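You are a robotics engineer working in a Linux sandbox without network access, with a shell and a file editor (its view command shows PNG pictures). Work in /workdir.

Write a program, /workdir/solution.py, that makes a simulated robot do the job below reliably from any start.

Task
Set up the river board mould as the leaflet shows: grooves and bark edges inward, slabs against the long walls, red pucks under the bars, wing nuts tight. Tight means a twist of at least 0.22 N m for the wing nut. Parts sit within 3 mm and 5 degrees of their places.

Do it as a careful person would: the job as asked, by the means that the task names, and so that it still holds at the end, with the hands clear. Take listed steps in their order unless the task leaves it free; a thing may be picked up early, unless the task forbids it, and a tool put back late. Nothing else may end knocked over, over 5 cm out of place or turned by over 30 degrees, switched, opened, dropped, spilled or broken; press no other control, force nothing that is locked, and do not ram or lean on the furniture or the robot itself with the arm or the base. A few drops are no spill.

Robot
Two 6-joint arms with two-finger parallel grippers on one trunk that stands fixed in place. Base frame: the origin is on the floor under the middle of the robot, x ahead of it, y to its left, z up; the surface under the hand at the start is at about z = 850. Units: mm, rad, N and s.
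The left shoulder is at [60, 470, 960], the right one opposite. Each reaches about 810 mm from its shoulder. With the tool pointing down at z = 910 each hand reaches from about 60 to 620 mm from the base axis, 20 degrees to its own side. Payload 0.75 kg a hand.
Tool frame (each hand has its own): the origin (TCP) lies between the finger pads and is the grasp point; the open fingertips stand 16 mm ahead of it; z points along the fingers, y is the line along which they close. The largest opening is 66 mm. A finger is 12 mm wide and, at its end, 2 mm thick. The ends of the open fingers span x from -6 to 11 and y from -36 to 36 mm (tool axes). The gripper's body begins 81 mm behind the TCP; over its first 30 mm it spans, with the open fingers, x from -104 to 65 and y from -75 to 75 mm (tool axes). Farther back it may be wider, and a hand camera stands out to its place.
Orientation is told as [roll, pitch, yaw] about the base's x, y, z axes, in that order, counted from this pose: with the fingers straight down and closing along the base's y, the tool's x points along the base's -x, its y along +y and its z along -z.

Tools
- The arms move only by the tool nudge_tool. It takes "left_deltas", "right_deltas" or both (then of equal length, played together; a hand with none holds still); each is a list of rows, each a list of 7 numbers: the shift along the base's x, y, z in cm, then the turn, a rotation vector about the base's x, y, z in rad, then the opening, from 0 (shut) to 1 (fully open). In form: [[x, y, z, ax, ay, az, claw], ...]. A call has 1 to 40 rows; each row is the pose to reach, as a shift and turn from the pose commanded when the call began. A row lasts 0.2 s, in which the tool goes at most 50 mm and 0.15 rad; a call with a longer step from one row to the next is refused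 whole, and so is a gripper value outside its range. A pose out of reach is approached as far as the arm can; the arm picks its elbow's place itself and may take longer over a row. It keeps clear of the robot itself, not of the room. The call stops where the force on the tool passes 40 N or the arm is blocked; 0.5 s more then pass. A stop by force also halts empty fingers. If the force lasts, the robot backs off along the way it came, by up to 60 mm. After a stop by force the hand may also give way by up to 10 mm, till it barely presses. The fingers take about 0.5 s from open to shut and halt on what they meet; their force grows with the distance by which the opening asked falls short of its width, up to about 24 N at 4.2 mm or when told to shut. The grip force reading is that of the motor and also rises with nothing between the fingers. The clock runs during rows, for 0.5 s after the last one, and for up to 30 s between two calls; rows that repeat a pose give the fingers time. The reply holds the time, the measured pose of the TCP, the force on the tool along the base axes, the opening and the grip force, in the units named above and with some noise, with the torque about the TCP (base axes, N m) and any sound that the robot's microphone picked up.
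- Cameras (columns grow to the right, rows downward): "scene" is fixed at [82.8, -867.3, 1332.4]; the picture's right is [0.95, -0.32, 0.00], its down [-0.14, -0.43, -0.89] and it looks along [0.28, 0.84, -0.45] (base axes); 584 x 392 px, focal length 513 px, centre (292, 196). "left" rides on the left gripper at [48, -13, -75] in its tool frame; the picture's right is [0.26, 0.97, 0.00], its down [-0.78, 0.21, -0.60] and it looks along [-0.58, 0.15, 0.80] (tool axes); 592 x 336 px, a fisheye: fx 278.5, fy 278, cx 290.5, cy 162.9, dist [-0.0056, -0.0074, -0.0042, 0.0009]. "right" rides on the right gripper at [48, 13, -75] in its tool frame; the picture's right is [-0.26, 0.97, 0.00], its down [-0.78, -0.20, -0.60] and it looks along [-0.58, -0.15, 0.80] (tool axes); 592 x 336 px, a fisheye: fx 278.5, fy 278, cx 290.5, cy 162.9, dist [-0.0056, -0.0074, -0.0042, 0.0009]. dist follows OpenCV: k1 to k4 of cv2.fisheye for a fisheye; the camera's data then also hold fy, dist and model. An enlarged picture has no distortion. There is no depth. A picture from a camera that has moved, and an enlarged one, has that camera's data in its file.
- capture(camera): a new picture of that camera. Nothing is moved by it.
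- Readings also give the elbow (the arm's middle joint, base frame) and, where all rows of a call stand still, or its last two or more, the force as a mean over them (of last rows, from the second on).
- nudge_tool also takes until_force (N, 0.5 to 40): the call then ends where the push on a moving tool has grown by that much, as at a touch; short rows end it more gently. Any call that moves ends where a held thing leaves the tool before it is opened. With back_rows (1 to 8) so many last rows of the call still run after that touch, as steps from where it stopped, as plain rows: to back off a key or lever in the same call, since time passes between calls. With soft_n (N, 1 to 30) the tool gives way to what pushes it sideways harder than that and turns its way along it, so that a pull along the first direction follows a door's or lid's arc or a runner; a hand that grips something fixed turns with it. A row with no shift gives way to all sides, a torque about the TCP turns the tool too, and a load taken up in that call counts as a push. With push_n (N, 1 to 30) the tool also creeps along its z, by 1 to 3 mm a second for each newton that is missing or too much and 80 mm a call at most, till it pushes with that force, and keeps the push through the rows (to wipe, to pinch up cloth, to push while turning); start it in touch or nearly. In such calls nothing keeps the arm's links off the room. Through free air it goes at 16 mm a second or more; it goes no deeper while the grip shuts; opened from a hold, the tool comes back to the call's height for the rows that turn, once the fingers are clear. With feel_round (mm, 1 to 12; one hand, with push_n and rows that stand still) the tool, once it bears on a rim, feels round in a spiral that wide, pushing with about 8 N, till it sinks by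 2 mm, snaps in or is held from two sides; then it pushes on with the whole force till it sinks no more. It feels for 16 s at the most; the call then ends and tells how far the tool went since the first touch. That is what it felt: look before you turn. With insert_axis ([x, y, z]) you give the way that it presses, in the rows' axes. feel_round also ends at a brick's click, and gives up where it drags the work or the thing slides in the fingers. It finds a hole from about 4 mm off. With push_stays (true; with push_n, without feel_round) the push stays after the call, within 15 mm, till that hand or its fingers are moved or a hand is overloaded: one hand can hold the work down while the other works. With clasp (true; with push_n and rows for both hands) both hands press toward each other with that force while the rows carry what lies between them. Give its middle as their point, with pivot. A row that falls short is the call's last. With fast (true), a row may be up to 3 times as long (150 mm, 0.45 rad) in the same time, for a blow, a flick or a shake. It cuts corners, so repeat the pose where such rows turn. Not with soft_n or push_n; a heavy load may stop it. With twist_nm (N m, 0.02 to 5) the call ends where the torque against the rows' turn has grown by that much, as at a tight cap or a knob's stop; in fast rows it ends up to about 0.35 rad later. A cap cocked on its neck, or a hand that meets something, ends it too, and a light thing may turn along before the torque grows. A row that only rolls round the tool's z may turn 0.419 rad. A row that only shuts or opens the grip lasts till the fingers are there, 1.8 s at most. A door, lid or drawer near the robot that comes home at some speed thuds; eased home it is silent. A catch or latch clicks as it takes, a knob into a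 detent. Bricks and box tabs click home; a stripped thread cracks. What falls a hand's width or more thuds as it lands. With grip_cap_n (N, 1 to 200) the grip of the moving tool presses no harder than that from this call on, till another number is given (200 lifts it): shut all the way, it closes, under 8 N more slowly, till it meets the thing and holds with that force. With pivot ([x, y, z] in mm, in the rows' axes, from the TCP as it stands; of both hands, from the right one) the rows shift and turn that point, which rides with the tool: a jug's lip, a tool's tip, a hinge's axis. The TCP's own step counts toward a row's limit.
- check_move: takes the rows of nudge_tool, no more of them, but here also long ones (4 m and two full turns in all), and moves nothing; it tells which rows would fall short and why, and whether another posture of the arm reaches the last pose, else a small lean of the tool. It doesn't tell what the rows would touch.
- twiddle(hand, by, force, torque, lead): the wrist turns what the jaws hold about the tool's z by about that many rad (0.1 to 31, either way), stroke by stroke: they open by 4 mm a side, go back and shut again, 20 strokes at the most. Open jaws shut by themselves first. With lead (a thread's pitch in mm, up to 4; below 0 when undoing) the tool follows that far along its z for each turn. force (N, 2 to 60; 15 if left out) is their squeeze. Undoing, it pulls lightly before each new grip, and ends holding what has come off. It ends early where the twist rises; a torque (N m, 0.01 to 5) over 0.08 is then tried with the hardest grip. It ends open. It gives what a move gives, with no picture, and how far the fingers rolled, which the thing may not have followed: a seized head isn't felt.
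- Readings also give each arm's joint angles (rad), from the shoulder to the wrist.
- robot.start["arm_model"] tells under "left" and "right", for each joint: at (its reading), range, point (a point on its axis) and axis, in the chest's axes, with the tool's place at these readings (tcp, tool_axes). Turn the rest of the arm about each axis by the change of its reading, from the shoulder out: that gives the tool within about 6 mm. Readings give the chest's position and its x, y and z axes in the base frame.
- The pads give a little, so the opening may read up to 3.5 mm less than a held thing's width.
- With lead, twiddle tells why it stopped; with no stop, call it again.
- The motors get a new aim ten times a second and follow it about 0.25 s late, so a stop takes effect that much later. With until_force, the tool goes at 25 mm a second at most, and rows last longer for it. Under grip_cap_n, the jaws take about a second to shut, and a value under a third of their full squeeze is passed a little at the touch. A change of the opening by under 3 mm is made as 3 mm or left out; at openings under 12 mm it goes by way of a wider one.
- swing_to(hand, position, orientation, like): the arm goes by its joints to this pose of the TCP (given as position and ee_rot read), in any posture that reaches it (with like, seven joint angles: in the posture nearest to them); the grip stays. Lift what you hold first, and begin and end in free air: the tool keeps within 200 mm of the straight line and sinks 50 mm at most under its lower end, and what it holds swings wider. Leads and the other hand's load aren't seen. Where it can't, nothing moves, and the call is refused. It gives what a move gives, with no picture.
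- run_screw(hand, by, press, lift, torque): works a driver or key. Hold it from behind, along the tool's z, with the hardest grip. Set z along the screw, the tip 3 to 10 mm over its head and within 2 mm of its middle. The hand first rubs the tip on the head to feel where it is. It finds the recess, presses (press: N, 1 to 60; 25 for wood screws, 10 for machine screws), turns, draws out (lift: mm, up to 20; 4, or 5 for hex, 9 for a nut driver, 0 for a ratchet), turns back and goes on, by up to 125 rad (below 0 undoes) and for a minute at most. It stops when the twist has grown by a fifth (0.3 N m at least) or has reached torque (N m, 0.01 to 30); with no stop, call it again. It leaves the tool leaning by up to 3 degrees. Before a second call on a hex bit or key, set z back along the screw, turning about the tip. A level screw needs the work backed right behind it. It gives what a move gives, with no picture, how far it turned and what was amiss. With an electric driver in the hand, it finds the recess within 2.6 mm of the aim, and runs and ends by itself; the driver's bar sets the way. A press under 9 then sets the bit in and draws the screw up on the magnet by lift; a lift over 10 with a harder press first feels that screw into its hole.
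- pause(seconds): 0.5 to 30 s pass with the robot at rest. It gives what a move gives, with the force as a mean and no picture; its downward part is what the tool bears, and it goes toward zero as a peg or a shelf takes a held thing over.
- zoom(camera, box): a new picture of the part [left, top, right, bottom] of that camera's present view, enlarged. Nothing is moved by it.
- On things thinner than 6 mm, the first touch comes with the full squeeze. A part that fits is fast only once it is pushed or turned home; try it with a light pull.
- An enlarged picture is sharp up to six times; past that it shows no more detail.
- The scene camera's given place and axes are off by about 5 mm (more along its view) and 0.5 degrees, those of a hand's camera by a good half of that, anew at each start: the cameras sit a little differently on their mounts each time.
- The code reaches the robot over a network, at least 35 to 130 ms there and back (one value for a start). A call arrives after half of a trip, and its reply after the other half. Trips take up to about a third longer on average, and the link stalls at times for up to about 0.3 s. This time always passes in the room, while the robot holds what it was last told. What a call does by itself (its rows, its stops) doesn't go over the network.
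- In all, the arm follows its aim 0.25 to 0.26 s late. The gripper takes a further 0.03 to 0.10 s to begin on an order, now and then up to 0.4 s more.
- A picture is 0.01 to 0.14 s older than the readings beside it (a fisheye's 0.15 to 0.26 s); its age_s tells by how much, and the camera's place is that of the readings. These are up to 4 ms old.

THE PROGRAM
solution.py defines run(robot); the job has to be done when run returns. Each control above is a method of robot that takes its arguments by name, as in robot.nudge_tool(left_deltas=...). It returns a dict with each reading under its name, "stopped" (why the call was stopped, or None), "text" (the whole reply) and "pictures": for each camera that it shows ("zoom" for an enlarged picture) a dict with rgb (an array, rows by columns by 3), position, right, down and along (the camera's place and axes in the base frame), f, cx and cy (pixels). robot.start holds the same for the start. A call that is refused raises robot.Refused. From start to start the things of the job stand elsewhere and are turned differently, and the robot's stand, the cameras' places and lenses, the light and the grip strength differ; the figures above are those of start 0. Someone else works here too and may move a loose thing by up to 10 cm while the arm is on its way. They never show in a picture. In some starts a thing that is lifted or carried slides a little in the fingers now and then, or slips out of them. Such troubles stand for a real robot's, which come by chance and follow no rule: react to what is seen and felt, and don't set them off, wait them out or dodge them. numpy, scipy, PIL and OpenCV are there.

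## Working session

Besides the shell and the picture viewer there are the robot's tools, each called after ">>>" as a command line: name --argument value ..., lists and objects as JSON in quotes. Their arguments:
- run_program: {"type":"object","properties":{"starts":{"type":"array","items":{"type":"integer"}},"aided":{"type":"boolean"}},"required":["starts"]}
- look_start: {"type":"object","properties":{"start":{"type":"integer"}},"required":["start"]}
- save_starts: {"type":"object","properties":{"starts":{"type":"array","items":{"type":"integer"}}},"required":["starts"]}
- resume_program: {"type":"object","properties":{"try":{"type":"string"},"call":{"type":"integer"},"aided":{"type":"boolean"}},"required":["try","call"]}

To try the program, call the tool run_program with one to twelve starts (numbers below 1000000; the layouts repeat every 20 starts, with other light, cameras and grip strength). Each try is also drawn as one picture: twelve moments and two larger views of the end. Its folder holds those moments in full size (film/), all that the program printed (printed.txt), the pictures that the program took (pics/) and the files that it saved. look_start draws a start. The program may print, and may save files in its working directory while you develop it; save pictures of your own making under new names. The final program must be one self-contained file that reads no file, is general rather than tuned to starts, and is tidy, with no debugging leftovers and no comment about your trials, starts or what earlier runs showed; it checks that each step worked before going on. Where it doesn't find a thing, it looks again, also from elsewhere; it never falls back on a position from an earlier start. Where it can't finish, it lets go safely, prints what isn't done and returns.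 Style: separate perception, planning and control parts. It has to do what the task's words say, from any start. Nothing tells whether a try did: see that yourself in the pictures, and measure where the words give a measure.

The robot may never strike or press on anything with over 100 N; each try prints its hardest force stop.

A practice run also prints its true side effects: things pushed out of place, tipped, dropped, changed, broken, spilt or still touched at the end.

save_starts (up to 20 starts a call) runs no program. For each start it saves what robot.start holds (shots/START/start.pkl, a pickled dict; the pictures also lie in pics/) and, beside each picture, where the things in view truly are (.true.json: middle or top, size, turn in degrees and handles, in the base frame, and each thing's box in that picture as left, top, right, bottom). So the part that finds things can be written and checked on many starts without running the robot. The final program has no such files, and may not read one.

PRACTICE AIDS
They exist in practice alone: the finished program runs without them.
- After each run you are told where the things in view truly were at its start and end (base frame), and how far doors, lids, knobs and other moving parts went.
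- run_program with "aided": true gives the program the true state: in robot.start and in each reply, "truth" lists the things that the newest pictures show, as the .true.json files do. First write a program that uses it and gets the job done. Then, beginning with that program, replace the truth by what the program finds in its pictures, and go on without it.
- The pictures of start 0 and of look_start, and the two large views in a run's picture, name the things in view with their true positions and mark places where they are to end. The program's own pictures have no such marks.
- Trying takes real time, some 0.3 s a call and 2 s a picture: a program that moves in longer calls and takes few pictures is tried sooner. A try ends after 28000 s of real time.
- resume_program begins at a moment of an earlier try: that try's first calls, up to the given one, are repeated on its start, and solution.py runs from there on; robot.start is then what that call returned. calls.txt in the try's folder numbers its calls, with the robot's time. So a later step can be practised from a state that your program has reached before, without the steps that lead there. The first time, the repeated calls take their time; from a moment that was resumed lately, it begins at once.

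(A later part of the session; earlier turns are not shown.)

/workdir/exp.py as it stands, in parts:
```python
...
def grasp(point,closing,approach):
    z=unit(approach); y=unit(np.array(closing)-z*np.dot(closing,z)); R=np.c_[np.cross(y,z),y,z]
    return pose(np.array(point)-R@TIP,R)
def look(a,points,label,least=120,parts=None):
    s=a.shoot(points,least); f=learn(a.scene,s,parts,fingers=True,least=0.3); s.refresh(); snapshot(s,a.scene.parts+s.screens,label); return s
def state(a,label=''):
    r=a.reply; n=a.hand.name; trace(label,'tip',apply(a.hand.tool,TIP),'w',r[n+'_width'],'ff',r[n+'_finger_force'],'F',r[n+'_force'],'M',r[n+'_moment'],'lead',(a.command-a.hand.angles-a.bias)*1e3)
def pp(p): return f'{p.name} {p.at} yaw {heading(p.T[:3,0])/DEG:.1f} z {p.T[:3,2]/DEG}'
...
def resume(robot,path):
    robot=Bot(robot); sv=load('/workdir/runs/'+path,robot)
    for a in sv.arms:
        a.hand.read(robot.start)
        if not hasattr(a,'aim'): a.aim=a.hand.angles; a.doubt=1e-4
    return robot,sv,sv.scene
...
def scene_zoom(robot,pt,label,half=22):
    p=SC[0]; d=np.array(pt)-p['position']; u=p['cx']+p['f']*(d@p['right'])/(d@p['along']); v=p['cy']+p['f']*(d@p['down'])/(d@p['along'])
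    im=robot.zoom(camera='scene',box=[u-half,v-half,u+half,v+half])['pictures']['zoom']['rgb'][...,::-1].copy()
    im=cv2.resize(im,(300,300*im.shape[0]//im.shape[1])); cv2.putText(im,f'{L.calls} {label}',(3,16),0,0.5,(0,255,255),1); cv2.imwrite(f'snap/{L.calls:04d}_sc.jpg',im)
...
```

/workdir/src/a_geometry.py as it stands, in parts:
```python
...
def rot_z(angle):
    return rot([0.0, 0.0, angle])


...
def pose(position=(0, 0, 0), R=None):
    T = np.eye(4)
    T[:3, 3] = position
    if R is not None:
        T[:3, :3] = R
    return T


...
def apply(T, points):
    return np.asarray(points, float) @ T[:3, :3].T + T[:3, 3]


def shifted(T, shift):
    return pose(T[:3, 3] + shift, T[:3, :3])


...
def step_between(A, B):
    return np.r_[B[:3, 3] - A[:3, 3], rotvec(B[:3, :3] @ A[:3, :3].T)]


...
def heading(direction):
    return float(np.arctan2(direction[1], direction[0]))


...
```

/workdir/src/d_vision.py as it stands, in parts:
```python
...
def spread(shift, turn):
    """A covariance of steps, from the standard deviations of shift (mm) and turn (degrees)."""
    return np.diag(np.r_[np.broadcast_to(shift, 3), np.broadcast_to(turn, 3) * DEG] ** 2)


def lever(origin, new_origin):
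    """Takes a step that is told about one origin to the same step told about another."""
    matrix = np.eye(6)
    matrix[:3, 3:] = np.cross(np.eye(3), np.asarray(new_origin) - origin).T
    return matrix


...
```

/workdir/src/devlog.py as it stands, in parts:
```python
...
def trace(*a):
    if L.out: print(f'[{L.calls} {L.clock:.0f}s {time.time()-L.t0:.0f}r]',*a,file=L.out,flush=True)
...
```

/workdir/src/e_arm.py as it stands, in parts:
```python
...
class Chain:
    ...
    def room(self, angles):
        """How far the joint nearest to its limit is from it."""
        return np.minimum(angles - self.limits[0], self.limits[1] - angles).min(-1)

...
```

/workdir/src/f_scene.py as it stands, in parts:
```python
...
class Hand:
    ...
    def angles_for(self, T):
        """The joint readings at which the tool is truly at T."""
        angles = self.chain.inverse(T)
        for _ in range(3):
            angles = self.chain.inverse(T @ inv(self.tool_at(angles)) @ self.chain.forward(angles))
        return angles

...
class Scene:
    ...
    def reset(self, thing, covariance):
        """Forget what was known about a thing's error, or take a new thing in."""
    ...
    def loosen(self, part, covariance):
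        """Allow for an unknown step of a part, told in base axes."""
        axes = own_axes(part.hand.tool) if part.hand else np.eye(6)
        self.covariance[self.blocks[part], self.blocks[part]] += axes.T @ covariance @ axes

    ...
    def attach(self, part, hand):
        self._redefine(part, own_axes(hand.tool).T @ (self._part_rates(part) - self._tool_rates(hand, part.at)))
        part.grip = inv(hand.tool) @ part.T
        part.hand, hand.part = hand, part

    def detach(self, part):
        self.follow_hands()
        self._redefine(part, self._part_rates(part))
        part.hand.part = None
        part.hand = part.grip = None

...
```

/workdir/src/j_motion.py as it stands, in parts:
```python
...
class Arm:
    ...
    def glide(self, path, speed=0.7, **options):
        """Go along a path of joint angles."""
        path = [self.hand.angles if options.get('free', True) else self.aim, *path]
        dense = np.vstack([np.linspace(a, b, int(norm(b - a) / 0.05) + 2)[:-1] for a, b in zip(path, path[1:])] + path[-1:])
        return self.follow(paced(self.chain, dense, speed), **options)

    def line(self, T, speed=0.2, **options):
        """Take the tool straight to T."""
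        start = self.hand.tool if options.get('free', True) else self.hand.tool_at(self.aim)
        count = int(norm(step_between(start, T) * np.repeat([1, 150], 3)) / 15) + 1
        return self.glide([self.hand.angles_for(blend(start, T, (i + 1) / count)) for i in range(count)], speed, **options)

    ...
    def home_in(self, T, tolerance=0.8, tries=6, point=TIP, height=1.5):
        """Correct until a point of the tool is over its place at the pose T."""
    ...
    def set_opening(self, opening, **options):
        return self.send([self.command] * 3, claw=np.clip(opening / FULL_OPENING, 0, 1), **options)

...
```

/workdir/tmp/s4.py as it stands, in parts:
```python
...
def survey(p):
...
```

```bash
cd /workdir; cat src/f_scene.py src/h_space.py src/j_motion.py
```

```text
from e_arm import *
# ======================================================================================
# Perception 2: one Kalman filter over the errors of both arms and the poses of all parts
# ======================================================================================


class Hand:
    """Where an arm's tool and camera truly are: its chain, corrected by estimated errors."""

    JOINT, BASE, WRIST, MOUNT, DRIFT = (slice(a, b) for a, b in ((0, 22), (22, 25), (25, 31), (31, 37), (37, 43)))
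    DRIFT_SPREAD = spread(0.35, 0.1)
    PRIOR = block_diag(np.diag((np.r_[1, 1, 1, 2.5, 2.5, 2.5, [0.25] * 6, 0.1, 0.2, 0.4, 0.4, 0.08, 0.15, 0.6, 0.6,
                                      0.25, 0.25] * DEG) ** 2),
                       np.eye(3) * 3.0 ** 2, spread(1.5, 1.0), spread(2.5, 0.3), DRIFT_SPREAD)

    def __init__(self, start, name):
        self.name, self.chain = name, Chain(start, name)
        self.errors = np.zeros(len(self.PRIOR))
        self.given_mount = inv(pose_from_readings(start, name)) @ pose_from_picture(start['pictures'][name])
        self.lens = start['pictures'][name]
        self.part = None
        self.read(start)
        self.drift_angles = self.angles

    def read(self, readings):
        self.angles = self.chain.angles_from(readings)
        self.opening = readings[self.name + '_width']

    def shift(self, step):
        self.errors = self.errors + step

    def _joint_terms(self, angles):
        """What the joints' errors grow with: offsets, angles, own weight, the load, and play in the wrist."""
        T, points, axes = self.chain.frames(angles)

        def torques(mass, centre, last):
            return np.einsum('ij,ij->i', np.cross(centre - points, -EZ), axes) * (np.arange(6) <= last) * mass * 0.00981

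        own = torques(0.8, points[1:3].mean(0), 1) + torques(0.8, points[2:5:2].mean(0), 2) \
            + torques(0.9, apply(T, (-10, 0, -110)), 5)
        load = torques(self.part.kind.mass, apply(T, self.part.grip[:3, 3]), 5) if self.part else np.zeros(6)
        return np.c_[np.eye(6), np.diag(angles - self.chain.home), np.diag(own - [0, 6, 4, 0, 0, 0])[:, 1:5],
                     np.diag(load)[:, 1:5], np.diag(np.tanh((own + load) / 0.1))[:, 3:5]]

    def fade(self, angles):
        """How much of the error that the last picture left unexplained still holds at these angles."""
        return np.exp(-norm(angles - self.drift_angles) / 0.5)

    def tool_at(self, angles):
        T = self.chain.forward(angles + self._joint_terms(angles) @ self.errors[self.JOINT])
        T = T @ stepped(np.eye(4), self.errors[self.WRIST])
        return stepped(shifted(T, self.errors[self.BASE]), self.errors[self.DRIFT] * self.fade(angles))

    def tool_rates(self, angles):
        terms = self._joint_terms(angles)
        joints = self.chain.jacobian(angles + terms @ self.errors[self.JOINT]) @ terms
        return np.c_[joints, np.eye(6, 3), own_axes(self.tool_at(angles)), np.zeros((6, 6)), np.eye(6) * self.fade(angles)]

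    def angles_for(self, T):
        """The joint readings at which the tool is truly at T."""
        angles = self.chain.inverse(T)
        for _ in range(3):
            angles = self.chain.inverse(T @ inv(self.tool_at(angles)) @ self.chain.forward(angles))
        return angles

    @property
    def tool(self):
        return self.tool_at(self.angles)

    @property
    def mount(self):
        return stepped(self.given_mount, self.errors[self.MOUNT])

    def gripper(self, T=None, opening=None):
        opening = self.opening if opening is None else opening
        return Body('gripper', gripper_shape(round(max(opening, 0), 1)), self.tool if T is None else T)


class Part(Body):
    """A thing of the kit. While a hand holds it, grip is its pose in that tool's frame."""

    def __init__(self, kind, T):
        super().__init__(kind.name, kind.shape, T)
        self.kind, self.hand, self.grip, self.place = kind, None, None, None

    def shift(self, step):
        if self.hand:
            self.grip = stepped(self.grip, step)
        else:
            self.T = stepped(self.T, step)


class Shot(View):
    """A picture of a hand's camera, with the joint angles at which it was taken."""

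    def __init__(self, hand, picture):
        super().__init__(picture, Frame(np.eye(4)))
        self.hand, self.opening = hand, hand.opening
        self.angles = hand.angles = hand.chain.inverse(pose_from_picture(picture) @ inv(hand.given_mount))
        self.refresh()

    def refresh(self):
        tool = self.hand.tool_at(self.angles)
        self.camera.T = tool @ self.hand.mount
        self.screens = [self.hand.gripper(tool, self.opening)]
        return self


class Scene:
    def __init__(self, start):
        self.blocks, self.covariance = {}, np.zeros((0, 0))
        self.hands = [Hand(start, name) for name in ('left', 'right')]
        for hand in self.hands:
            self.reset(hand, Hand.PRIOR)
        self.parts = []

    def reset(self, thing, covariance):
        """Forget what was known about a thing's error, or take a new thing in."""
        if thing not in self.blocks:
            self.blocks[thing] = slice(len(self.covariance), len(self.covariance) + len(covariance))
            self.covariance = block_diag(self.covariance, covariance)
        block = self.blocks[thing]
        self.covariance[block], self.covariance[:, block] = 0, 0
        self.covariance[block, block] = covariance

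    def loosen(self, part, covariance):
        """Allow for an unknown step of a part, told in base axes."""
        axes = own_axes(part.hand.tool) if part.hand else np.eye(6)
        self.covariance[self.blocks[part], self.blocks[part]] += axes.T @ covariance @ axes

    def add(self, part, covariance):
        self.parts.append(part)
        self.reset(part, covariance)
        return part

    def _tool_rates(self, hand, origin):
        rates = np.zeros((6, len(self.covariance)))
        rates[:, self.blocks[hand]] = lever(hand.tool[:3, 3], origin) @ hand.tool_rates(hand.angles)
        return rates

    def _part_rates(self, part):
        rates = self._tool_rates(part.hand, part.at) if part.hand else np.zeros((6, len(self.covariance)))
        rates[:, self.blocks[part]] = own_axes(part.hand.tool) if part.hand else np.eye(6)
        return rates

    def _redefine(self, part, rates):
        change = np.eye(len(self.covariance))
        change[self.blocks[part]] = rates
        self.covariance = change @ self.covariance @ change.T

    def attach(self, part, hand):
        self._redefine(part, own_axes(hand.tool).T @ (self._part_rates(part) - self._tool_rates(hand, part.at)))
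        part.grip = inv(hand.tool) @ part.T
        part.hand, hand.part = hand, part

    def detach(self, part):
        self.follow_hands()
        self._redefine(part, self._part_rates(part))
        part.hand.part = None
        part.hand = part.grip = None

    def follow_hands(self):
        for hand in self.hands:
            if hand.part:
                hand.part.T = hand.tool @ hand.part.grip

    def _renew_drift(self, hand):
        fade, start = hand.fade(hand.angles), self.blocks[hand].start
        block = slice(start + Hand.DRIFT.start, start + Hand.DRIFT.stop)
        self.covariance[block] *= fade
        self.covariance[:, block] *= fade
        self.covariance[block, block] += (1 - fade ** 2) * Hand.DRIFT_SPREAD
        hand.errors[Hand.DRIFT] *= fade
        hand.drift_angles = hand.angles

    def fit(self, shot, parts=None, fingers=False, wide=False):
        """Fit a shot to the parts and the fingers. Nothing changes until the fit is accepted."""
        hand = shot.hand
        present, hand.angles = hand.angles, shot.angles
        self._renew_drift(hand)
        self.follow_hands()
        shot.refresh()
        parts = [p for p in (self.parts if parts is None else parts) if shot.shows(apply(p.T, p.shape.cloud)).any()]
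        twins = [Body(p.name, p.shape, p.T) for p in parts]
        rates = [self._tool_rates(hand, shot.eye)] + [self._part_rates(p) for p in parts]
        start = self.blocks[hand].start
        rates[0][:, start + Hand.MOUNT.start:start + Hand.MOUNT.stop] = own_axes(hand.tool)
        if fingers:
            twins.append(shot.screens.pop())
            rates.append(self._tool_rates(hand, twins[-1].at))
        rates = np.vstack(rates)
        flaws = block_diag(spread(0.02, 0.01), *[spread(0.12, 0.12 / max(b.shape.radius, 20) / DEG) for b in twins])
        fit = Fit([shot], twins, [shot.camera, *twins], rates @ self.covariance @ rates.T + flaws,
                  [p for p in self.parts if p not in parts])
        fit.gain, fit.twins = self.covariance @ rates.T @ fit.stiffness, dict(zip(parts, twins))
        hand.angles = present
        return (fit.hunt() if wide else fit).settle()

    def accept(self, fit, trust=True):
        """Take a fit's steps over. Without trust they only give a better start for the next fit."""
        change = fit.gain @ fit.strayed()
        for thing, block in self.blocks.items():
            thing.shift(change[block])
        if trust:
            self.covariance -= fit.gain @ (fit.covariance - np.linalg.inv(fit.information)) @ fit.gain.T
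            self.covariance = (self.covariance + self.covariance.T) / 2
        self.follow_hands()
from g_search import *
# ======================================================================================
# Planning 1: free space, reach and places to look from
# ======================================================================================


def strain(chain, angles):
    """A cost of postures that grows towards the arm's limits, and is infinite beyond them."""
    room = np.minimum(angles - chain.limits[0], chain.limits[1] - angles)
    cost = (np.maximum(1 - room / [0.3, 0.3, 0.45, 0.3, 0.3, 0.3], 0) ** 2 * [1, 1, 3, 1, 1, 1]).sum(-1)
    return np.where(room.min(-1) > [0.03], cost, np.inf)


def viewpoints(hand, target, distance, yaw=None):
    """Joint angles from which the camera sees the target clear of the fingers, the best first.
    Steep views are preferred, and the tool's yaw is to be near the given one."""
    radial = heading(target - hand.chain.shoulder)
    turns, leans = np.meshgrid(np.arange(-165, 166, 15) * DEG, np.arange(-20, 61, 5) * DEG)
    turns, leans = turns.ravel(), leans.ravel()
    T = np.tile(np.eye(4), (len(turns), 1, 1))
    T[:, :3, :3] = rot_z(radial) @ axis_turns(1, -leans) @ axis_turns(2, turns) @ TOOL_DOWN
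    sight = T[:, :3, :3] @ hand.mount[:3, :3] @ unit([0, -0.3, 1])
    T[:, :3, 3] = target - sight * distance - T[:, :3, :3] @ hand.mount[:3, 3]
    angles = hand.chain.inverse(T)
    wanted = radial + wrap(-hand.angles[5]) if yaw is None else yaw
    cost = 4 * np.arccos(-sight[:, 2]) ** 2 + strain(hand.chain, angles) \
        + np.abs(wrap(radial + turns - wanted)) * (0.3 if yaw is None else 3)
    return [angles[i] for i in np.argsort(cost) if np.isfinite(cost[i])]
from h_space import *
# ======================================================================================
# Control 1: moving one arm and taking its pictures
# ======================================================================================

DEAD_BAND = np.array([3.0, 17.0, 4.0, 3.0, 6.0, 3.0]) * 1e-3
SLACK = np.array([0.6, 1.0, 1.0, 1.5, 1.5, 2.0]) * 1e-3
MOST_ROWS = 40


def paced(chain, path, speed):
    """Rows of joint angles along a path, easing in and out. Speed is the share of a row's limit."""
    path = np.array(path)
    poses = chain.forward(path)
    steps = np.array([step_between(a, b) for a, b in zip(poses, poses[1:])])
    lengths = np.maximum(np.linalg.norm(steps[:, :3], axis=1) / 50, np.linalg.norm(steps[:, 3:], axis=1) / 0.15)
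    travelled = np.r_[0, np.cumsum(lengths + 1e-6)]
    count = int(travelled[-1] / speed) + 1
    pace = np.minimum(np.minimum(np.arange(count + 2), np.arange(count + 2)[::-1]) + 1, 3) if count > 2 else np.ones(count)
    stations = np.cumsum(pace) / pace.sum() * travelled[-1]
    if count > 2 and np.diff(stations).max() > 1.05 * speed:
        return paced(chain, path, speed * 0.9)
    return np.array([np.interp(stations, travelled, column) for column in path.T]).T


class Arm:
    """The joints rest anywhere within a dead band round their command, so the command leads
    each joint by the band on the side that it is to move to."""

    def __init__(self, robot, scene, hand):
        self.robot, self.scene, self.hand, self.chain = robot, scene, hand, hand.chain
        self.command, self.bias, self.side = hand.angles.copy(), np.zeros(6), np.zeros(6)
        self.aim, self.doubt, self.claw = hand.angles, 0.01 ** 2, 1.0
        self.reply = robot.start

    def send(self, commands, claw=None, **options):
        """Play commanded joint angles as rows. Returns why the robot stopped, or None."""
        self.claw = self.claw if claw is None else claw
        for first in range(0, len(commands), MOST_ROWS):
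            rows, origin = commands[first:first + MOST_ROWS], self.chain.forward(self.command)
            deltas = [[*(step_between(origin, T) * np.repeat([0.1, 1], 3)).tolist(), float(self.claw)]
                      for T in self.chain.forward(np.array(rows))]
            self.reply = self.robot.nudge_tool(**{self.hand.name + '_deltas': deltas}, **options)
            for hand in self.scene.hands:
                hand.read(self.reply)
            self.scene.follow_hands()
            self.command = rows[-1] if not self.reply['stopped'] else self.hand.angles + self.bias
            if self.reply['stopped']:
                return self.reply['stopped']
        return None

    def follow(self, rows, free=True, hold=1, **options):
        """Lead the joints through rows of wanted angles. A free move teaches the arm its bias and
        ends in the middle of the dead band, where nothing creeps. Other moves go on from the last aim."""
        turning = start = self.hand.angles if free else self.aim
        commands = []
        for row in rows:
            moving = np.abs(row - turning) > SLACK
            self.side, turning = np.where(moving, np.sign(row - turning), self.side), np.where(moving, row, turning)
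            commands.append(row + self.bias + DEAD_BAND * self.side)
        commands += commands[-1:] * hold + [rows[-1] + self.bias + DEAD_BAND * self.side * 0.2] * free
        stopped = self.send(commands, **options)
        self.aim = self.hand.angles if stopped else rows[-1]
        if free and not stopped:
            self.doubt += (0.012 * norm(rows[-1] - start)) ** 2 + 0.001 ** 2
            gain = self.doubt / (self.doubt + 0.003 ** 2)
            self.bias, self.doubt = self.bias + gain * (rows[-1] - self.hand.angles), self.doubt * (1 - gain)
            self.aim, self.side = self.command - self.bias, np.zeros(6)
        return stopped

    def glide(self, path, speed=0.7, **options):
        """Go along a path of joint angles."""
        path = [self.hand.angles if options.get('free', True) else self.aim, *path]
        dense = np.vstack([np.linspace(a, b, int(norm(b - a) / 0.05) + 2)[:-1] for a, b in zip(path, path[1:])] + path[-1:])
        return self.follow(paced(self.chain, dense, speed), **options)

    def line(self, T, speed=0.2, **options):
        """Take the tool straight to T."""
        start = self.hand.tool if options.get('free', True) else self.hand.tool_at(self.aim)
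        count = int(norm(step_between(start, T) * np.repeat([1, 150], 3)) / 15) + 1
        return self.glide([self.hand.angles_for(blend(start, T, (i + 1) / count)) for i in range(count)], speed, **options)

    def miss(self, T, point=TIP):
        """The step that would take the tool to T, told about a point of the tool."""
        tool = self.hand.tool
        return lever(tool[:3, 3], apply(tool, point)) @ step_between(tool, T)

    def home_in(self, T, tolerance=0.8, tries=6, point=TIP, height=1.5):
        """Correct until a point of the tool is over its place at the pose T."""
        for attempt in range(tries + 1):
            miss = self.miss(T, point)
            trace('      home', attempt, miss[:3], miss[3:] / DEG)
            slack = 1 + attempt / tries / 2
            if attempt == tries or (norm(miss[:2]) < tolerance * slack and abs(miss[2]) < height * slack and norm(miss[3:]) < 1.2 * DEG):
                return norm(miss[:2])
            self.follow([self.hand.angles_for(T)])

    def set_opening(self, opening, **options):
        return self.send([self.command] * 3, claw=np.clip(opening / FULL_OPENING, 0, 1), **options)

    def shoot_wide(self):
        return Shot(self.hand, self.robot.zoom(camera=self.hand.name, box=[100, 0, 492, 220])['pictures']['zoom'])

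    def shoot(self, points, least=130):
        """An enlarged picture that shows these points, at least so many pixels to each side."""
        lens, local = self.hand.lens, apply(inv(self.hand.tool @ self.hand.mount), np.atleast_2d(points))
        off_axis = np.arctan2(np.linalg.norm(local[:, :2], axis=1), local[:, 2])
        size = np.array(lens['rgb'].shape[1::-1])
        pixels = np.clip(unit(local[:, :2]) * off_axis[:, None] * lens['f'] + [lens['cx'], lens['cy']],
                         [size[0] * 0.15, 0], [size[0] * 0.85, size[1]])
        middle = (pixels.min(0) + pixels.max(0)) / 2
        half = np.maximum(np.ptp(pixels, axis=0) / 2 + 10, least)
        box = np.r_[np.maximum(middle - half, 0), np.minimum(middle + half, size)]
        reply = self.robot.zoom(camera=self.hand.name, box=box.tolist())
        return Shot(self.hand, reply['pictures']['zoom'])

    def park(self):
        self.glide([self.chain.inverse(pose(self.chain.shoulder * [1, 1.02, 1] + [200, 0, 140], TOOL_DOWN))])
```

```bash
cd /workdir; cat src/g_search.py src/k_survey.py; cat harness.py exp.py src/devlog.py viz.py solution.py
```

```text
from f_scene import *
# ======================================================================================
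# Perception 3: finding parts without knowing where they lie
# ======================================================================================


def board_colour(shots):
    """The middling colour of the wood that fills most of the pictures."""
    pixels = np.vstack([shot.image[::6, ::6].reshape(-1, 3) for shot in shots])
    wooden = (warmth(pixels) > 0.14) & (redness(pixels) < 0.15) & (pixels[:, 0] > 90)
    return np.median(pixels[wooden], 0) if wooden.sum() > 50 else np.array([185.0, 155, 110])


def colour_match(look, rgb, wood):
    """How well colours suit a material, from 0 to 1, in light that gives the board the colour wood."""
    warm, red, bright = warmth(rgb) - warmth(wood), redness(rgb) - redness(wood), rgb.mean(-1) / wood.mean()
    grey = ramp(-warm, 0.06, 0.13)
    return {DARK: grey * ramp(-bright, -0.8, -0.6),
            WHITE: grey * ramp(bright, 0.6, 0.9),
            METAL: grey * ramp(bright, 0.2, 0.35),
            RED: ramp(red, 0.18, 0.3),
            WALNUT: ramp(-bright, -0.8, -0.65) * ramp(red, 0.01, 0.06) * ramp(-red, -0.3, -0.2),
            ASH: ramp(bright, 0.7, 0.9) * (1 - grey)}[look]


class Overhead:
    """Shots redrawn as seen from straight above at one height: their edges and how well their colour suits a look."""

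    DIRECTIONS = 12

    def __init__(self, shots, z, region, margin, cell, look, covers=()):
        self.low, self.cell, self.z = region[:, :2].min(0) - margin, cell, z
        xs, ys = np.meshgrid(*(np.arange(a, b, cell) for a, b in zip(self.low, region.max(0)[:2] + margin)))
        outline = cv2.convexHull(np.rint((region[:, :2] - self.low) / cell).astype(np.int32))
        self.within = cv2.fillConvexPoly(np.zeros(xs.shape, np.float32), outline, 1)
        points = np.dstack([xs, ys, np.full(xs.shape, z)])
        self.seen, sums = np.zeros(xs.shape), np.zeros((*xs.shape, 3))
        for shot in shots:
            seen = shot.shows(points)
            if not seen.any():
                continue
            sparse = points[::3, ::3]
            hidden = shot.hidden(sparse.reshape(-1, 3), covers).reshape(sparse.shape[:2]).astype(np.uint8)
            seen &= cv2.dilate(hidden, np.ones((3, 3))).repeat(3, 0).repeat(3, 1)[:len(xs), :xs.shape[1]] == 0
            rgb = shot.colours(shot.project(points)[0])
            dx, dy = (cv2.Sobel(np.sqrt(rgb + 10), -1, *order, scale=1 / 4) for order in ((1, 0), (0, 1)))
            energy = (dx * dx + dy * dy).sum(-1) + 0.6
            weight = seen * ((shot.eye[2] - z) / np.linalg.norm(points - shot.eye, axis=-1)) ** 6
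            sums += weight[..., None] * np.dstack([(dx * dx - dy * dy).sum(-1) / energy, 2 * (dx * dy).sum(-1) / energy,
                                                   colour_match(look, rgb, board_colour([shot]))])
            self.seen += weight
        means = (sums / (self.seen[..., None] + 0.01)).astype(np.float32)
        unseen = (0.01 / (self.seen + 0.01)).astype(np.float32)
        doubled = 2 * np.pi * np.arange(self.DIRECTIONS) / self.DIRECTIONS
        self.edges = [np.maximum(means[..., 0] * np.cos(a) + means[..., 1] * np.sin(a), 0).astype(np.float32) + 0.25 * unseen
                      for a in doubled]
        self.colour = means[..., 2] + 0.4 * unseen

    def soften(self, tolerance):
        """Let edges count that lie up to tolerance beside their place."""
        size = 2 * round(tolerance / self.cell) + 1
        self.edges = [cv2.blur(cv2.dilate(layer, np.ones((size, size))), (size, size)) for layer in self.edges]
        return self

    def spots(self, most, apart):
        """Places of the right colour with edges in all directions."""
        def blurred(layer):
            return cv2.GaussianBlur(layer.astype(np.float32) * (self.seen > 0.02), (0, 0), 7 / self.cell)

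        score = np.min([blurred(layer) for layer in self.edges], 0) * (0.1 + blurred(self.colour)) * self.within
        found = []
        for _ in range(most):
            y, x = np.unravel_index(score.argmax(), score.shape)
            found.append(np.array([*(self.low + np.array([x, y]) * self.cell), self.z]))
            cv2.circle(score, (int(x), int(y)), round(apart / self.cell), 0, -1)
        return found

    def sweep(self, templates, most, apart):
        """The best places of templates. Each is a pose at x = y = 0, the points and normals of its
        outline, and points inside. Returns scores and poses, with the best first."""
        pad = int(max(np.abs(t[1]).max() for t in templates) / self.cell) + 2
        *edges, colour = (np.pad(layer, pad) for layer in (*self.edges, self.colour))
        rows, columns = self.colour.shape

        def mean(layers, points):
            total = np.zeros((rows, columns), np.float32)
            for layer, (x, y) in zip(layers, np.rint(points / self.cell).astype(int) + pad):
                total += layer[y:y + rows, x:x + columns]
            return total / len(points)

        best, which = np.zeros((rows, columns), np.float32), np.zeros((rows, columns), int)
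        for index, (_, outline, normals, inside) in enumerate(templates):
            bins = np.rint(np.arctan2(normals[:, 1], normals[:, 0]) / np.pi * self.DIRECTIONS).astype(int)
            score = mean([edges[b % self.DIRECTIONS] for b in bins], outline) * mean(itertools.repeat(colour), inside)
            which[score > best] = index
            best = np.maximum(best, score)
        best *= self.within
        found = []
        for _ in range(most):
            y, x = np.unravel_index(best.argmax(), best.shape)
            found.append((float(best[y, x]), shifted(templates[which[y, x]][0], [*(self.low + np.array([x, y]) * self.cell), 0])))
            cv2.circle(best, (int(x), int(y)), round(apart / self.cell), 0, -1)
        return found


def spread_out(points, count):
    """Indices of some points that lie far from each other."""
    chosen, distance = [0], np.linalg.norm(points - points[0], axis=1)
    while len(chosen) < min(count, len(points)):
        chosen.append(int(distance.argmax()))
        distance = np.minimum(distance, np.linalg.norm(points - points[chosen[-1]], axis=1))
    return chosen


def top_templates(shape, rest, yaws):
    """Templates of the top face of a shape that rests at the pose rest."""
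    height = np.sort(apply(rest, shape.samples[:, :3])[:, 2])[-len(shape.samples) // 4]
    seen = shape.seen_from(apply(inv(rest), [0, 0, 1e5]))
    points, normals = apply(rest, seen[:, :3]), seen[:, 6:9] @ rest[:3, :3].T
    top = np.abs(points[:, 2] - height) < 1
    points, normals = points[top], normals[top]
    some = spread_out(np.c_[points[:, :2] / np.ptp(points[:, :2], axis=0) ** 0.5, normals[:, :2]], 56)
    low, high = points.min(0), points.max(0)
    grid = np.array([[x, y, height - 1] for x in np.linspace(low[0], high[0], 12)[1:-1]
                     for y in np.linspace(low[1], high[1], 12)[1:-1]])
    grid = grid[np.min([solid.distance(apply(inv(rest), grid)) for solid in shape.solids], 0) < -0.5]
    grid = grid[spread_out(grid, 20)]
    turns = [pose(R=rot_z(yaw)) for yaw in yaws]
    return height, [(turn @ rest, *(apply(turn, p)[:, :2] for p in (points[some], normals[some], grid))) for turn in turns]


def best_shots(shots, point, count):
    """The shots that see a point from nearest and steepest."""
    seeing = [s for s in shots if s.shows(point, 25) and not s.hidden(point[None])[0]]
    return sorted(seeing, key=lambda s: norm(s.eye - point) ** 3 / s.focal / (s.eye[2] - point[2]) ** 2)[:count]


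def evenly_supported(fit, body):
    """The share of a body's edges that the pictures bear out, with a say for the short ones too."""
    hits, directions = [], []
    for edges in fit.edges:
        mine = edges.owner == edges.bodies.index(body)
        hits.append(np.minimum(edges.matched(edges.linearised([])[0], 1.5)[1][mine] / 0.5, 1))
        directions.append(np.abs(edges.tangents[mine]) @ (np.ptp(body.shape.corners, axis=0) > 100))
    if sum(map(len, hits)) < 12:
        return 0.0
    hits, lengthwise = np.concatenate(hits), np.concatenate(directions) > 0.7
    return float(np.mean([hits[group].mean() for group in (lengthwise, ~lengthwise) if group.any()]))


def tried(kind, T, shots, others, tilt):
    """A guess of a part's pose, settled on the shots that see it best, and how well they bear it out."""
    body = Body(kind.name, kind.shape, T)
    centre = apply(T, kind.shape.centre)
    covariance = lever(centre, body.at) @ spread([2.5, 2.5, 0.7 + min(tilt, 4) / 2], [tilt, tilt, 150 / kind.shape.radius + 1]) \
        @ lever(centre, body.at).T
    fit = Fit(best_shots(shots, centre, 4), [body], [body], covariance, others, 3.5 if kind is NUT else 5.0).hunt(300).settle()
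    if tilt < 1:
        body.T = pose([*body.at[:2], T[2, 3]], rot_z(heading(body.T[:3, 0])))
    return evenly_supported(fit, body), body


def flat_guesses(kind, shots, region, levels, covers, most):
    """Poses in which a part with a flat top may lie on one of the levels, with a rough score."""
    cell = 2.5 if kind.shape.radius > 50 else 1.5
    count = int(kind.period * kind.shape.radius / (1.8 * cell)) + 1
    found = []
    for R, z in itertools.product(kind.rests, levels):
        height, templates = top_templates(kind.shape, kind.resting(R, z), np.arange(count) * kind.period / count)
        found += Overhead(shots, height, region, kind.shape.radius * 0.6, cell, kind.look, covers).soften(cell).sweep(templates, most, 15)
    return sorted(found, key=lambda item: -item[0])[:most + len(levels)]


def sighted_template(shape, rest, eye, z):
    """The template of a shape at the pose rest, as the eye sees it against the level z."""
    def cast(points):
        return (eye + (points - eye) * (z - eye[2]) / (points[:, 2:] - eye[2]))[:, :2]

    local_eye = apply(inv(rest), eye)
    seen = shape.seen_from(local_eye, rest[2, :3])[::2]
    seen = seen[~np.any([solid.hides(local_eye, seen[:, :3], -0.4) for solid in shape.solids], 0)]
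    points, ahead, inside = (cast(apply(rest, seen[:, :3] + step)) for step in (0, seen[:, 3:6], -1.5 * unit(seen[:, 6:9])))
    return rest, points, unit((ahead - points)[:, ::-1] * [1, -1]), inside[::3]


def nut_guesses(kind, shots, region, levels, covers, most):
    """Poses in which a wing nut may stand or lie: grey spots with edges in all directions are tried."""
    found = []
    for z in levels:
        overhead = Overhead(shots, z + 10, region, 20, 1.5, kind.look, covers)
        for spot in overhead.spots(most, 22):
            for shot in best_shots(shots, spot, 1):
                eye = shot.eye - [*spot[:2], 0]
                near = Overhead([shot], spot[2], circle(24, 8, spot[:2]), 25, 1.0, kind.look).soften(1.0)
                for R in kind.rests:
                    yaws = np.arange(0, np.pi if R is UPRIGHT else 2 * np.pi, 10 * DEG)
                    found += near.sweep([sighted_template(kind.shape, kind.resting(rot_z(yaw) @ R, z), eye, spot[2])
                                         for yaw in yaws], 2, 14)
    found.sort(key=lambda item: -item[0])
    return [(score, T) for i, (score, T) in enumerate(found)
            if all(norm(step_between(T, other)[:3]) > 4 for _, other in found[:i])][:2 * most]


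def seek(kind, shots, region, levels, others, count):
    """Up to count parts of a kind that the shots show within a region, apart from the other bodies."""
    guesses = (nut_guesses if kind is NUT else flat_guesses)(kind, shots, region, levels, others if kind is NUT else [], count + 3)
    results = []
    for score, T in guesses:
        if all(clearance(Body(kind.name, kind.shape, T), other, 0) > -6 for other in others):
            tilt = 4 if kind is END or T[2, 2] < 0.5 else 0.5
            results.append((score, *tried(kind, T, shots, others, tilt)))
    found = []
    for score, support, body in sorted(results, key=lambda result: -result[1] * result[0] ** 0.5):
        ok = len(found) < count and support > 0.55 and all(clearance(body, other, 0) > -3 for other in [*others, *found])
        trace('   seek', kind.name, '*' if ok else ' ', round(score, 2), round(support, 2), apply(body.T, kind.shape.centre).round(0), round(heading(body.T[:3, 0]) / DEG), round(angle_between(body.T[:3, 2], EZ) / DEG))
        if ok:
            found.append(body)
    return found


def find_plate(shots):
    """The mould's frame, roughly, with its y pointing away from the robot."""
    rest = pose((0, 0, TABLE_Z + BOARD_THICKNESS + PLATE_HEIGHT))
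    height, templates = top_templates(BASE_PLATE.shape, rest, np.arange(-180, 0, 4) * DEG)
    return Overhead(shots, height, rectangle(400, 440) + [420, 0], 170, 5, DARK).soften(8).sweep(templates, 1, 60)[0]


def learn(scene, shot, parts=None, fingers=False, wide=True, least=0.45):
    """Update the scene from a shot, if the fit is borne out. Returns the fit, or None."""
    fit = scene.fit(shot, parts, fingers, wide)
    support, count = fit.support()
    trace('   learn', shot.hand.name, round(support, 2), count, (fit.strayed()[:6] * [1, 1, 1, 57, 57, 57]).round(1))
    if support < least or count < 25:
        return None
    scene.accept(fit)
    return fit


def resting_spread(part):
    """How far off a part that was just found may be: most are known to lie flat on the board."""
    centre = apply(part.T, part.shape.centre)
    loose = part.kind is END or part.T[2, 2] < 0.5
    covariance = spread([4, 4, 3 if loose else 0.15], [4 if loose else 0.05] * 2 + [200 / part.shape.radius])
    return lever(centre, part.at) @ covariance @ lever(centre, part.at).T
from j_motion import *
# ======================================================================================
# Control 2: the first look round
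# ======================================================================================

FIRST_LOOKS = [(400, -40, 0), (400, -20, 80), (470, -120, 0), (400, 60, 30), (330, -100, -30)]
BOARD_LOOKS = {'right': [(130, 190, 300, 45), (300, 140, 300, 0), (420, 150, 260, 0), (430, 10, 260, 0), (400, 30, 280, -70),
                         (270, -20, 320, 0)],
               'left': [(0, 0, 320, 0), (-20, 20, 300, -80), (-60, 190, 300, -50), (-270, 170, 320, 0), (-240, 0, 320, 0),
                        (-350, 60, 320, -80), (-460, -20, 320, 0), (-480, 170, 320, 0), (-600, 60, 320, 0), (-560, 80, 320, 75)]}
SEARCH_ORDER = [LONG, CLAMP, WALNUT_SLAB, ASH_SLAB, PUCK, END, WASHER, NUT]


class Survey:
    def __init__(self, scene, arms):
        self.scene, self.arms, self.shots = scene, arms, []
        self.plate = None

    def look(self, arm, target, distance, yaw):
        arm.glide(viewpoints(arm.hand, target, distance, yaw * DEG)[:1], hold=2)
        self.shots.append(arm.shoot_wide())
        learn(self.scene, self.shots[-1], [], fingers=True)

    def refreshed(self):
        return [shot.refresh() for shot in self.shots]

    def settle_on_plate(self, shots):
        for shot in shots:
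            if len(Edges(shot.refresh(), [self.plate])) > 120:
                self.scene.accept(self.scene.fit(shot, wide=True), trust=False)
                learn(self.scene, shot)

    def run(self):
        left, right = self.arms
        left.park()
        for count, (x, y, yaw) in enumerate(FIRST_LOOKS, 1):
            self.look(right, np.array([x, y, TABLE_Z + 20]), 320, yaw)
            if count >= 3:
                score, T = find_plate(self.refreshed())
                trace('plate', score, T[:3, 3], heading(T[:3, 0]) / DEG)
                if score > 0.5:
                    break
        self.plate = self.scene.add(Part(BASE_PLATE, T), spread([25, 25, 0.02], [0.02, 0.02, 5]))
        self.settle_on_plate(self.shots)
        for arm in (right, left):
            for x, y, distance, yaw in BOARD_LOOKS[arm.hand.name]:
                self.look(arm, apply(self.plate.T, (x, y, -10)), distance, yaw)
                self.settle_on_plate(self.shots[-1:])
            arm.park()
        self.find_parts()

    def find_parts(self):
        board = self.plate.at[2] - PLATE_HEIGHT
        for kind in SEARCH_ORDER:
            xs, ys = ((-720, 490), (-110, 260)) if kind is END else BOARD
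            region = apply(self.plate.T, box_corners(xs, ys, (0,)))
            for body in seek(kind, self.refreshed(), region, [board + h for h in kind.heights], list(self.scene.parts), kind.count):
                part = Part(kind, body.T)
                self.scene.add(part, resting_spread(part))
            if kind in (ASH_SLAB, WASHER):
                for shot in self.shots:
                    learn(self.scene, shot)
"""Development harness: logging, call counting, checkpoints."""
import sys,os,time,pickle,copyreg,io,glob
sys.path[:0]=['/workdir','/workdir/src']
import devlog; from devlog import L,trace
import c_parts, numpy as np, cv2
KINDS={k.name:k for k in vars(c_parts).values() if isinstance(k,c_parts.Kind)}
class Bot:
    def __init__(s,robot):
        s.r=robot; s.start=robot.start; s.Refused=robot.Refused; s.last=robot.start
        L.out=open('log.txt','w'); L.t0=time.time(); L.snap=snap; os.makedirs('snap',exist_ok=True)
    def __getattr__(s,name):
        f=getattr(s.r,name)
        def call(**k):
            r=f(**k); L.calls+=1; L.clock=r.get('clock',L.clock); s.last=r
            if name=='zoom': L.pics+=1
            if r.get('stopped'): trace('STOPPED',name,r['stopped'])
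            t=r.get('text','')
            for w in ('sound','heard','thud','click','crack'):
                if w in t: trace('SOUND',[l for l in t.split('\n') if w in l][0][:200]); break
            return r
        return call
class P(pickle.Pickler):
    def persistent_id(s,o):
        if isinstance(o,Bot): return 'bot'
        if isinstance(o,c_parts.Kind) and o.name in KINDS: return 'kind:'+o.name
        for k in KINDS.values():
            if o is k.shape: return 'shape:'+k.name
    def reducer_override(s,o):
        if isinstance(o,np.ndarray) and o.ndim==3 and o.shape[0]>300 and o.dtype==np.float32:
            return (unpack,(cv2.imencode('.png',np.clip(o*256,0,65535).astype(np.uint16))[1].tobytes(),))
        return NotImplemented
def unpack(b): return cv2.imdecode(np.frombuffer(b,np.uint8),-1).astype(np.float32)/256
def save(name,obj):
    with open(f'{name}.ck','wb') as f: P(f).dump((L.calls,obj))
    trace('CHECKPOINT',name,'call',L.calls)
def load(path,bot=None):
    class U(pickle.Unpickler):
        def persistent_load(s,p):
            if p=='bot': return bot
            a,b=p.split(':'); return KINDS[b] if a=='kind' else KINDS[b].shape
    L.calls,obj=U(open(path,'rb')).load(); return obj
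def snap(shot,bodies,label='',others=()):
    from viz import draw
    im=draw(shot,list(bodies),list(others),label=f'{L.calls} {label}')
    cv2.imwrite(f'snap/{L.calls:04d}_{label.replace(" ","_")}.jpg',im,[cv2.IMWRITE_JPEG_QUALITY,90])
from harness import *
from k_survey import *
def grasp(point,closing,approach):
    z=unit(approach); y=unit(np.array(closing)-z*np.dot(closing,z)); R=np.c_[np.cross(y,z),y,z]
    return pose(np.array(point)-R@TIP,R)
def look(a,points,label,least=120,parts=None):
    s=a.shoot(points,least); f=learn(a.scene,s,parts,fingers=True,least=0.3); s.refresh(); snapshot(s,a.scene.parts+s.screens,label); return s
def state(a,label=''):
    r=a.reply; n=a.hand.name; trace(label,'tip',apply(a.hand.tool,TIP),'w',r[n+'_width'],'ff',r[n+'_finger_force'],'F',r[n+'_force'],'M',r[n+'_moment'],'lead',(a.command-a.hand.angles-a.bias)*1e3)
def pp(p): return f'{p.name} {p.at} yaw {heading(p.T[:3,0])/DEG:.1f} z {p.T[:3,2]/DEG}'
def hover(a,T,h=60,op=None):
    if op: a.claw=op/66
    up=shifted(a.hand.tool,[0,0,max(0,1010-a.hand.tool[2,3])]); path=[a.hand.angles_for(up)] if a.chain.room(a.hand.angles_for(up))>0 else []
    a.glide(path+[a.hand.angles_for(shifted(T,[0,0,h+30])),a.hand.angles_for(shifted(T,[0,0,h]))],hold=2)
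def resume(robot,path):
    robot=Bot(robot); sv=load('/workdir/runs/'+path,robot)
    for a in sv.arms:
        a.hand.read(robot.start)
        if not hasattr(a,'aim'): a.aim=a.hand.angles; a.doubt=1e-4
    return robot,sv,sv.scene
def dip(a,mm,label=''):
    tip=apply(a.hand.tool,TIP); r=norm((tip-a.chain.shoulder)[:2]); a.follow([a.aim+[0,mm/r,0,0,0,0]],free=False); state(a,label+f' dip {mm}')
def scene_zoom(robot,pt,label,half=22):
    p=SC[0]; d=np.array(pt)-p['position']; u=p['cx']+p['f']*(d@p['right'])/(d@p['along']); v=p['cy']+p['f']*(d@p['down'])/(d@p['along'])
    im=robot.zoom(camera='scene',box=[u-half,v-half,u+half,v+half])['pictures']['zoom']['rgb'][...,::-1].copy()
    im=cv2.resize(im,(300,300*im.shape[0]//im.shape[1])); cv2.putText(im,f'{L.calls} {label}',(3,16),0,0.5,(0,255,255),1); cv2.imwrite(f'snap/{L.calls:04d}_sc.jpg',im)
SC=[pickle.load(open('/workdir/shots/0/start.pkl','rb'))['pictures']['scene']]
"""Development only: trace() and snapshot() lines are stripped by build.py."""
import numpy as np, time
np.set_printoptions(precision=2,suppress=True,linewidth=200)
class L: out=None; clock=0; calls=0; pics=0; t0=time.time(); snap=None
def trace(*a):
    if L.out: print(f'[{L.calls} {L.clock:.0f}s {time.time()-L.t0:.0f}r]',*a,file=L.out,flush=True)
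def snapshot(*a,**k):
    if L.snap: L.snap(*a,**k)
import sys; sys.path.insert(0,'/workdir/src')
from d_vision import *
from mont import mont
def draw(view,bodies,others=(),label=None,scale=1):
    im=np.clip(view.image[:,:,::-1],0,255).astype(np.uint8).copy()
    im=cv2.resize(im,None,fx=scale,fy=scale,interpolation=cv2.INTER_CUBIC)
    e=Edges(view,bodies,others)
    if len(e):
        e.search(4); m,w=e.matched(np.zeros(len(e)),1.5)
        for u,ww in zip(e.pixels,w):
            cv2.circle(im,tuple(np.rint(((u+0.5)*scale-0.5)*16).astype(int).tolist()),14,(0,255,0) if ww>0.3 else (255,0,255),-1,cv2.LINE_AA,4)
    if label: cv2.putText(im,str(label),(5,20),0,0.6,(0,255,255),2)
    return im
def cam_pose(p):
    R=np.c_[p['right'],p['down'],p['along']]; U,_,V=np.linalg.svd(R)
    return pose(p['position'],U@V)
import sys; sys.path.insert(0,'/workdir')
from exp import *
def run(robot):
    robot,sv,sc=resume(robot,'016_start0/nut2.ck'); a=sv.arms[1]; h=a.hand; M=sv.plate.T
    n=min((p for p in sc.parts if p.kind is NUT),key=lambda p:-p.at[2])
    stud=lambda: apply(sv.plate.T,STUDS[3])
    scene_zoom(robot,stud(),'start')
    yaw=234*DEG; z=stud()[2]-9+13
    P=lambda ang,zz: grasp(np.r_[stud()[:2]+16*level(ang)[:2],zz],level(147*DEG),-EZ)
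    a.claw=0; hover(a,P(yaw,z),25); a.line(P(yaw,z),0.1); state(a,'down'); scene_zoom(robot,stud(),'down')
    for k in range(1,14):
        a.follow([h.angles_for(P(yaw-(k-1+j/3)*45*DEG,z)) for j in (1,2,3)],free=False); d=apply(h.tool,TIP)-stud()
        state(a,f'circled {234-45*k} r {norm(d[:2]):.1f} ang {heading(d)/DEG:.0f}'); scene_zoom(robot,stud(),f'{45*k}')
```

View /workdir/start0/pics/000_scene.png

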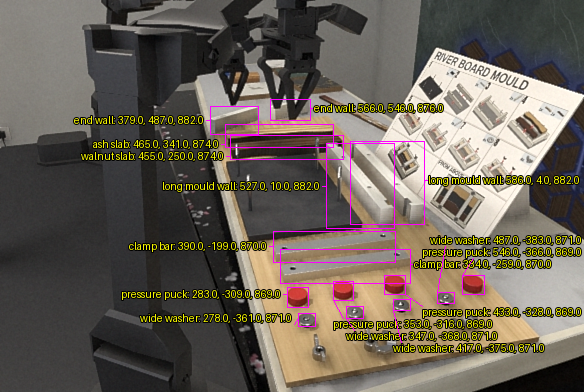

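```bash
cd /workdir; cat > solution.py <<'EOF'
import sys; sys.path.insert(0,'/workdir')
from exp import *
def run(robot):
    robot,sv,sc=resume(robot,'012_start0/survey.ck'); a=sv.arms[0]; h=a.hand; M=sv.plate.T; R=M[:3,:3]
    trace('limits',h.chain.limits)
    w=min((p for p in sc.parts if p.kind is LONG),key=lambda p:apply(inv(M),p.at)[1])
    for th,lean,off in ((10,30,-15),(22,20,0),(8,20,-55)):
        trace('=== case',th,lean,off,pp(w))
        y=R@rot(EX*th*DEG)@EY; z=R@rot(EX*th*DEG)@rot(-EY*lean*DEG)@-EZ
        P=w.at+R@[off,0,40-20]
        T=grasp(P,y,z)
        if T[2,0]<0: T=grasp(P,-y,z)
        trace('room',h.chain.room(h.angles_for(T)),h.angles_for(T))
        a.claw=50/66; pre=shifted(T,-45*z)
        a.glide([h.angles_for(shifted(pre,[-30,30,50])),h.angles_for(pre)],hold=2); look(a,[P+R@[60,0,0],P-R@[60,0,0]],'pre')
        a.line(T,0.2); a.home_in(T,1.5,2); state(a,'at'); scene_zoom(robot,P,'at',40)
        a.set_opening(0); state(a,'shut'); scene_zoom(robot,P,'shut',40)
        sc.attach(w,h); g0=w.grip.copy(); sc.loosen(w,lever(P,w.at)@spread(2,[1+th/2]*2+[2])@lever(P,w.at).T)
        look(a,[P+R@[60,0,0],P-R@[60,0,0]],'shut'); trace(pp(w),'in hand step',step_between(g0,w.grip)*[1,1,1,57,57,57])
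        down=h.tool
        a.line(shifted(h.tool,[-15,10,40]),0.15); state(a,'up'); scene_zoom(robot,P,'up',40)
        sc.loosen(w,lever(P,w.at)@spread(1,[4,4,2])@lever(P,w.at).T)
        look(a,[P+R@[60,0,40],P-R@[60,0,-40]],'up'); trace(pp(w),'in hand step',step_between(g0,w.grip)*[1,1,1,57,57,57])
        robot.pause(seconds=3); sc.loosen(w,lever(P,w.at)@spread(1,[2,2,2])@lever(P,w.at).T)
        look(a,[P+R@[60,0,40],P-R@[60,0,-40]],'up2'); trace(pp(w),'in hand step',step_between(g0,w.grip)*[1,1,1,57,57,57])
        a.line(down,0.1); a.set_opening(50); sc.detach(w); w.T=pose([*w.at[:2],862],rot_z(heading(w.T[:3,0]))); sc.reset(w,spread([4,4,.1],[.05,.05,2]))
        a.line(pre,0.2); look(a,[P+R@[60,0,0],P-R@[60,0,0]],'after'); scene_zoom(robot,P,'after',40)
EOF
```

```text
(no output)
```

>>> resume_program --try "012_start0" --call 41

```text
start 0: the program ran to its end; ended at 154 s after 56 calls; force stops 0; side effects: none; picture: runs/019_start0/film.png
truly, at the start (base frame, mm): long mould wall middle [527.0, 10.0, 882.0], turned -96.0 degrees; end wall middle [379.0, 487.0, 882.0], turned -62.0 degrees; clamp bar middle [390.0, -199.0, 870.0], turned -96.0 degrees; long mould wall middle [586.0, 4.0, 882.0], turned 84.0 degrees; end wall middle [566.0, 546.0, 876.0], turned -59.0 degrees; clamp bar middle [384.0, -259.0, 870.0], turned -96.0 degrees; walnut slab middle [455.0, 250.0, 874.0], turned 174.0 degrees; ash slab middle [465.0, 341.0, 874.0], turned 174.0 degrees; pressure puck middle [283.0, -309.0, 869.0], turned -96.0 degrees; wide washer middle [278.0, -361.0, 871.0], turned -96.0 degrees; pressure puck middle [353.0, -316.0, 869.0], turned -96.0 degrees; wide washer middle [347.0, -368.0, 871.0], turned -96.0 degrees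; pressure puck middle [433.0, -328.0, 869.0], turned 84.0 degrees; wide washer middle [417.0, -375.0, 871.0], turned -96.0 degrees; pressure puck middle [546.0, -366.0, 869.0], turned -24.0 degrees; wide washer middle [487.0, -383.0, 871.0], turned -96.0 degrees
truly, at the end (base frame, mm): long mould wall middle [572.0, 0.0, 882.0], turned -101.0 degrees; end wall middle [379.0, 487.0, 882.0], turned -62.0 degrees; clamp bar middle [390.0, -199.0, 870.0], turned -96.0 degrees; long mould wall middle [598.0, 4.0, 882.0], turned 79.0 degrees; end wall middle [566.0, 546.0, 876.0], turned -59.0 degrees; clamp bar middle [384.0, -259.0, 870.0], turned -96.0 degrees; walnut slab middle [455.0, 250.0, 874.0], turned 174.0 degrees; ash slab middle [465.0, 341.0, 874.0], turned 174.0 degrees; pressure puck middle [283.0, -309.0, 869.0], turned -96.0 degrees; wide washer middle [278.0, -361.0, 871.0], turned -96.0 degrees; pressure puck middle [353.0, -316.0, 869.0], turned -96.0 degrees; wide washer middle [347.0, -368.0, 871.0], turned -96.0 degrees; pressure puck middle [433.0, -328.0, 869.0], turned 84.0 degrees; wide washer middle [417.0, -375.0, 871.0], turned -96.0 degrees; pressure puck middle [546.0, -366.0, 869.0], turned -24.0 degrees; wide washer middle [487.0, -383.0, 871.0], turned -96.0 degrees
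```

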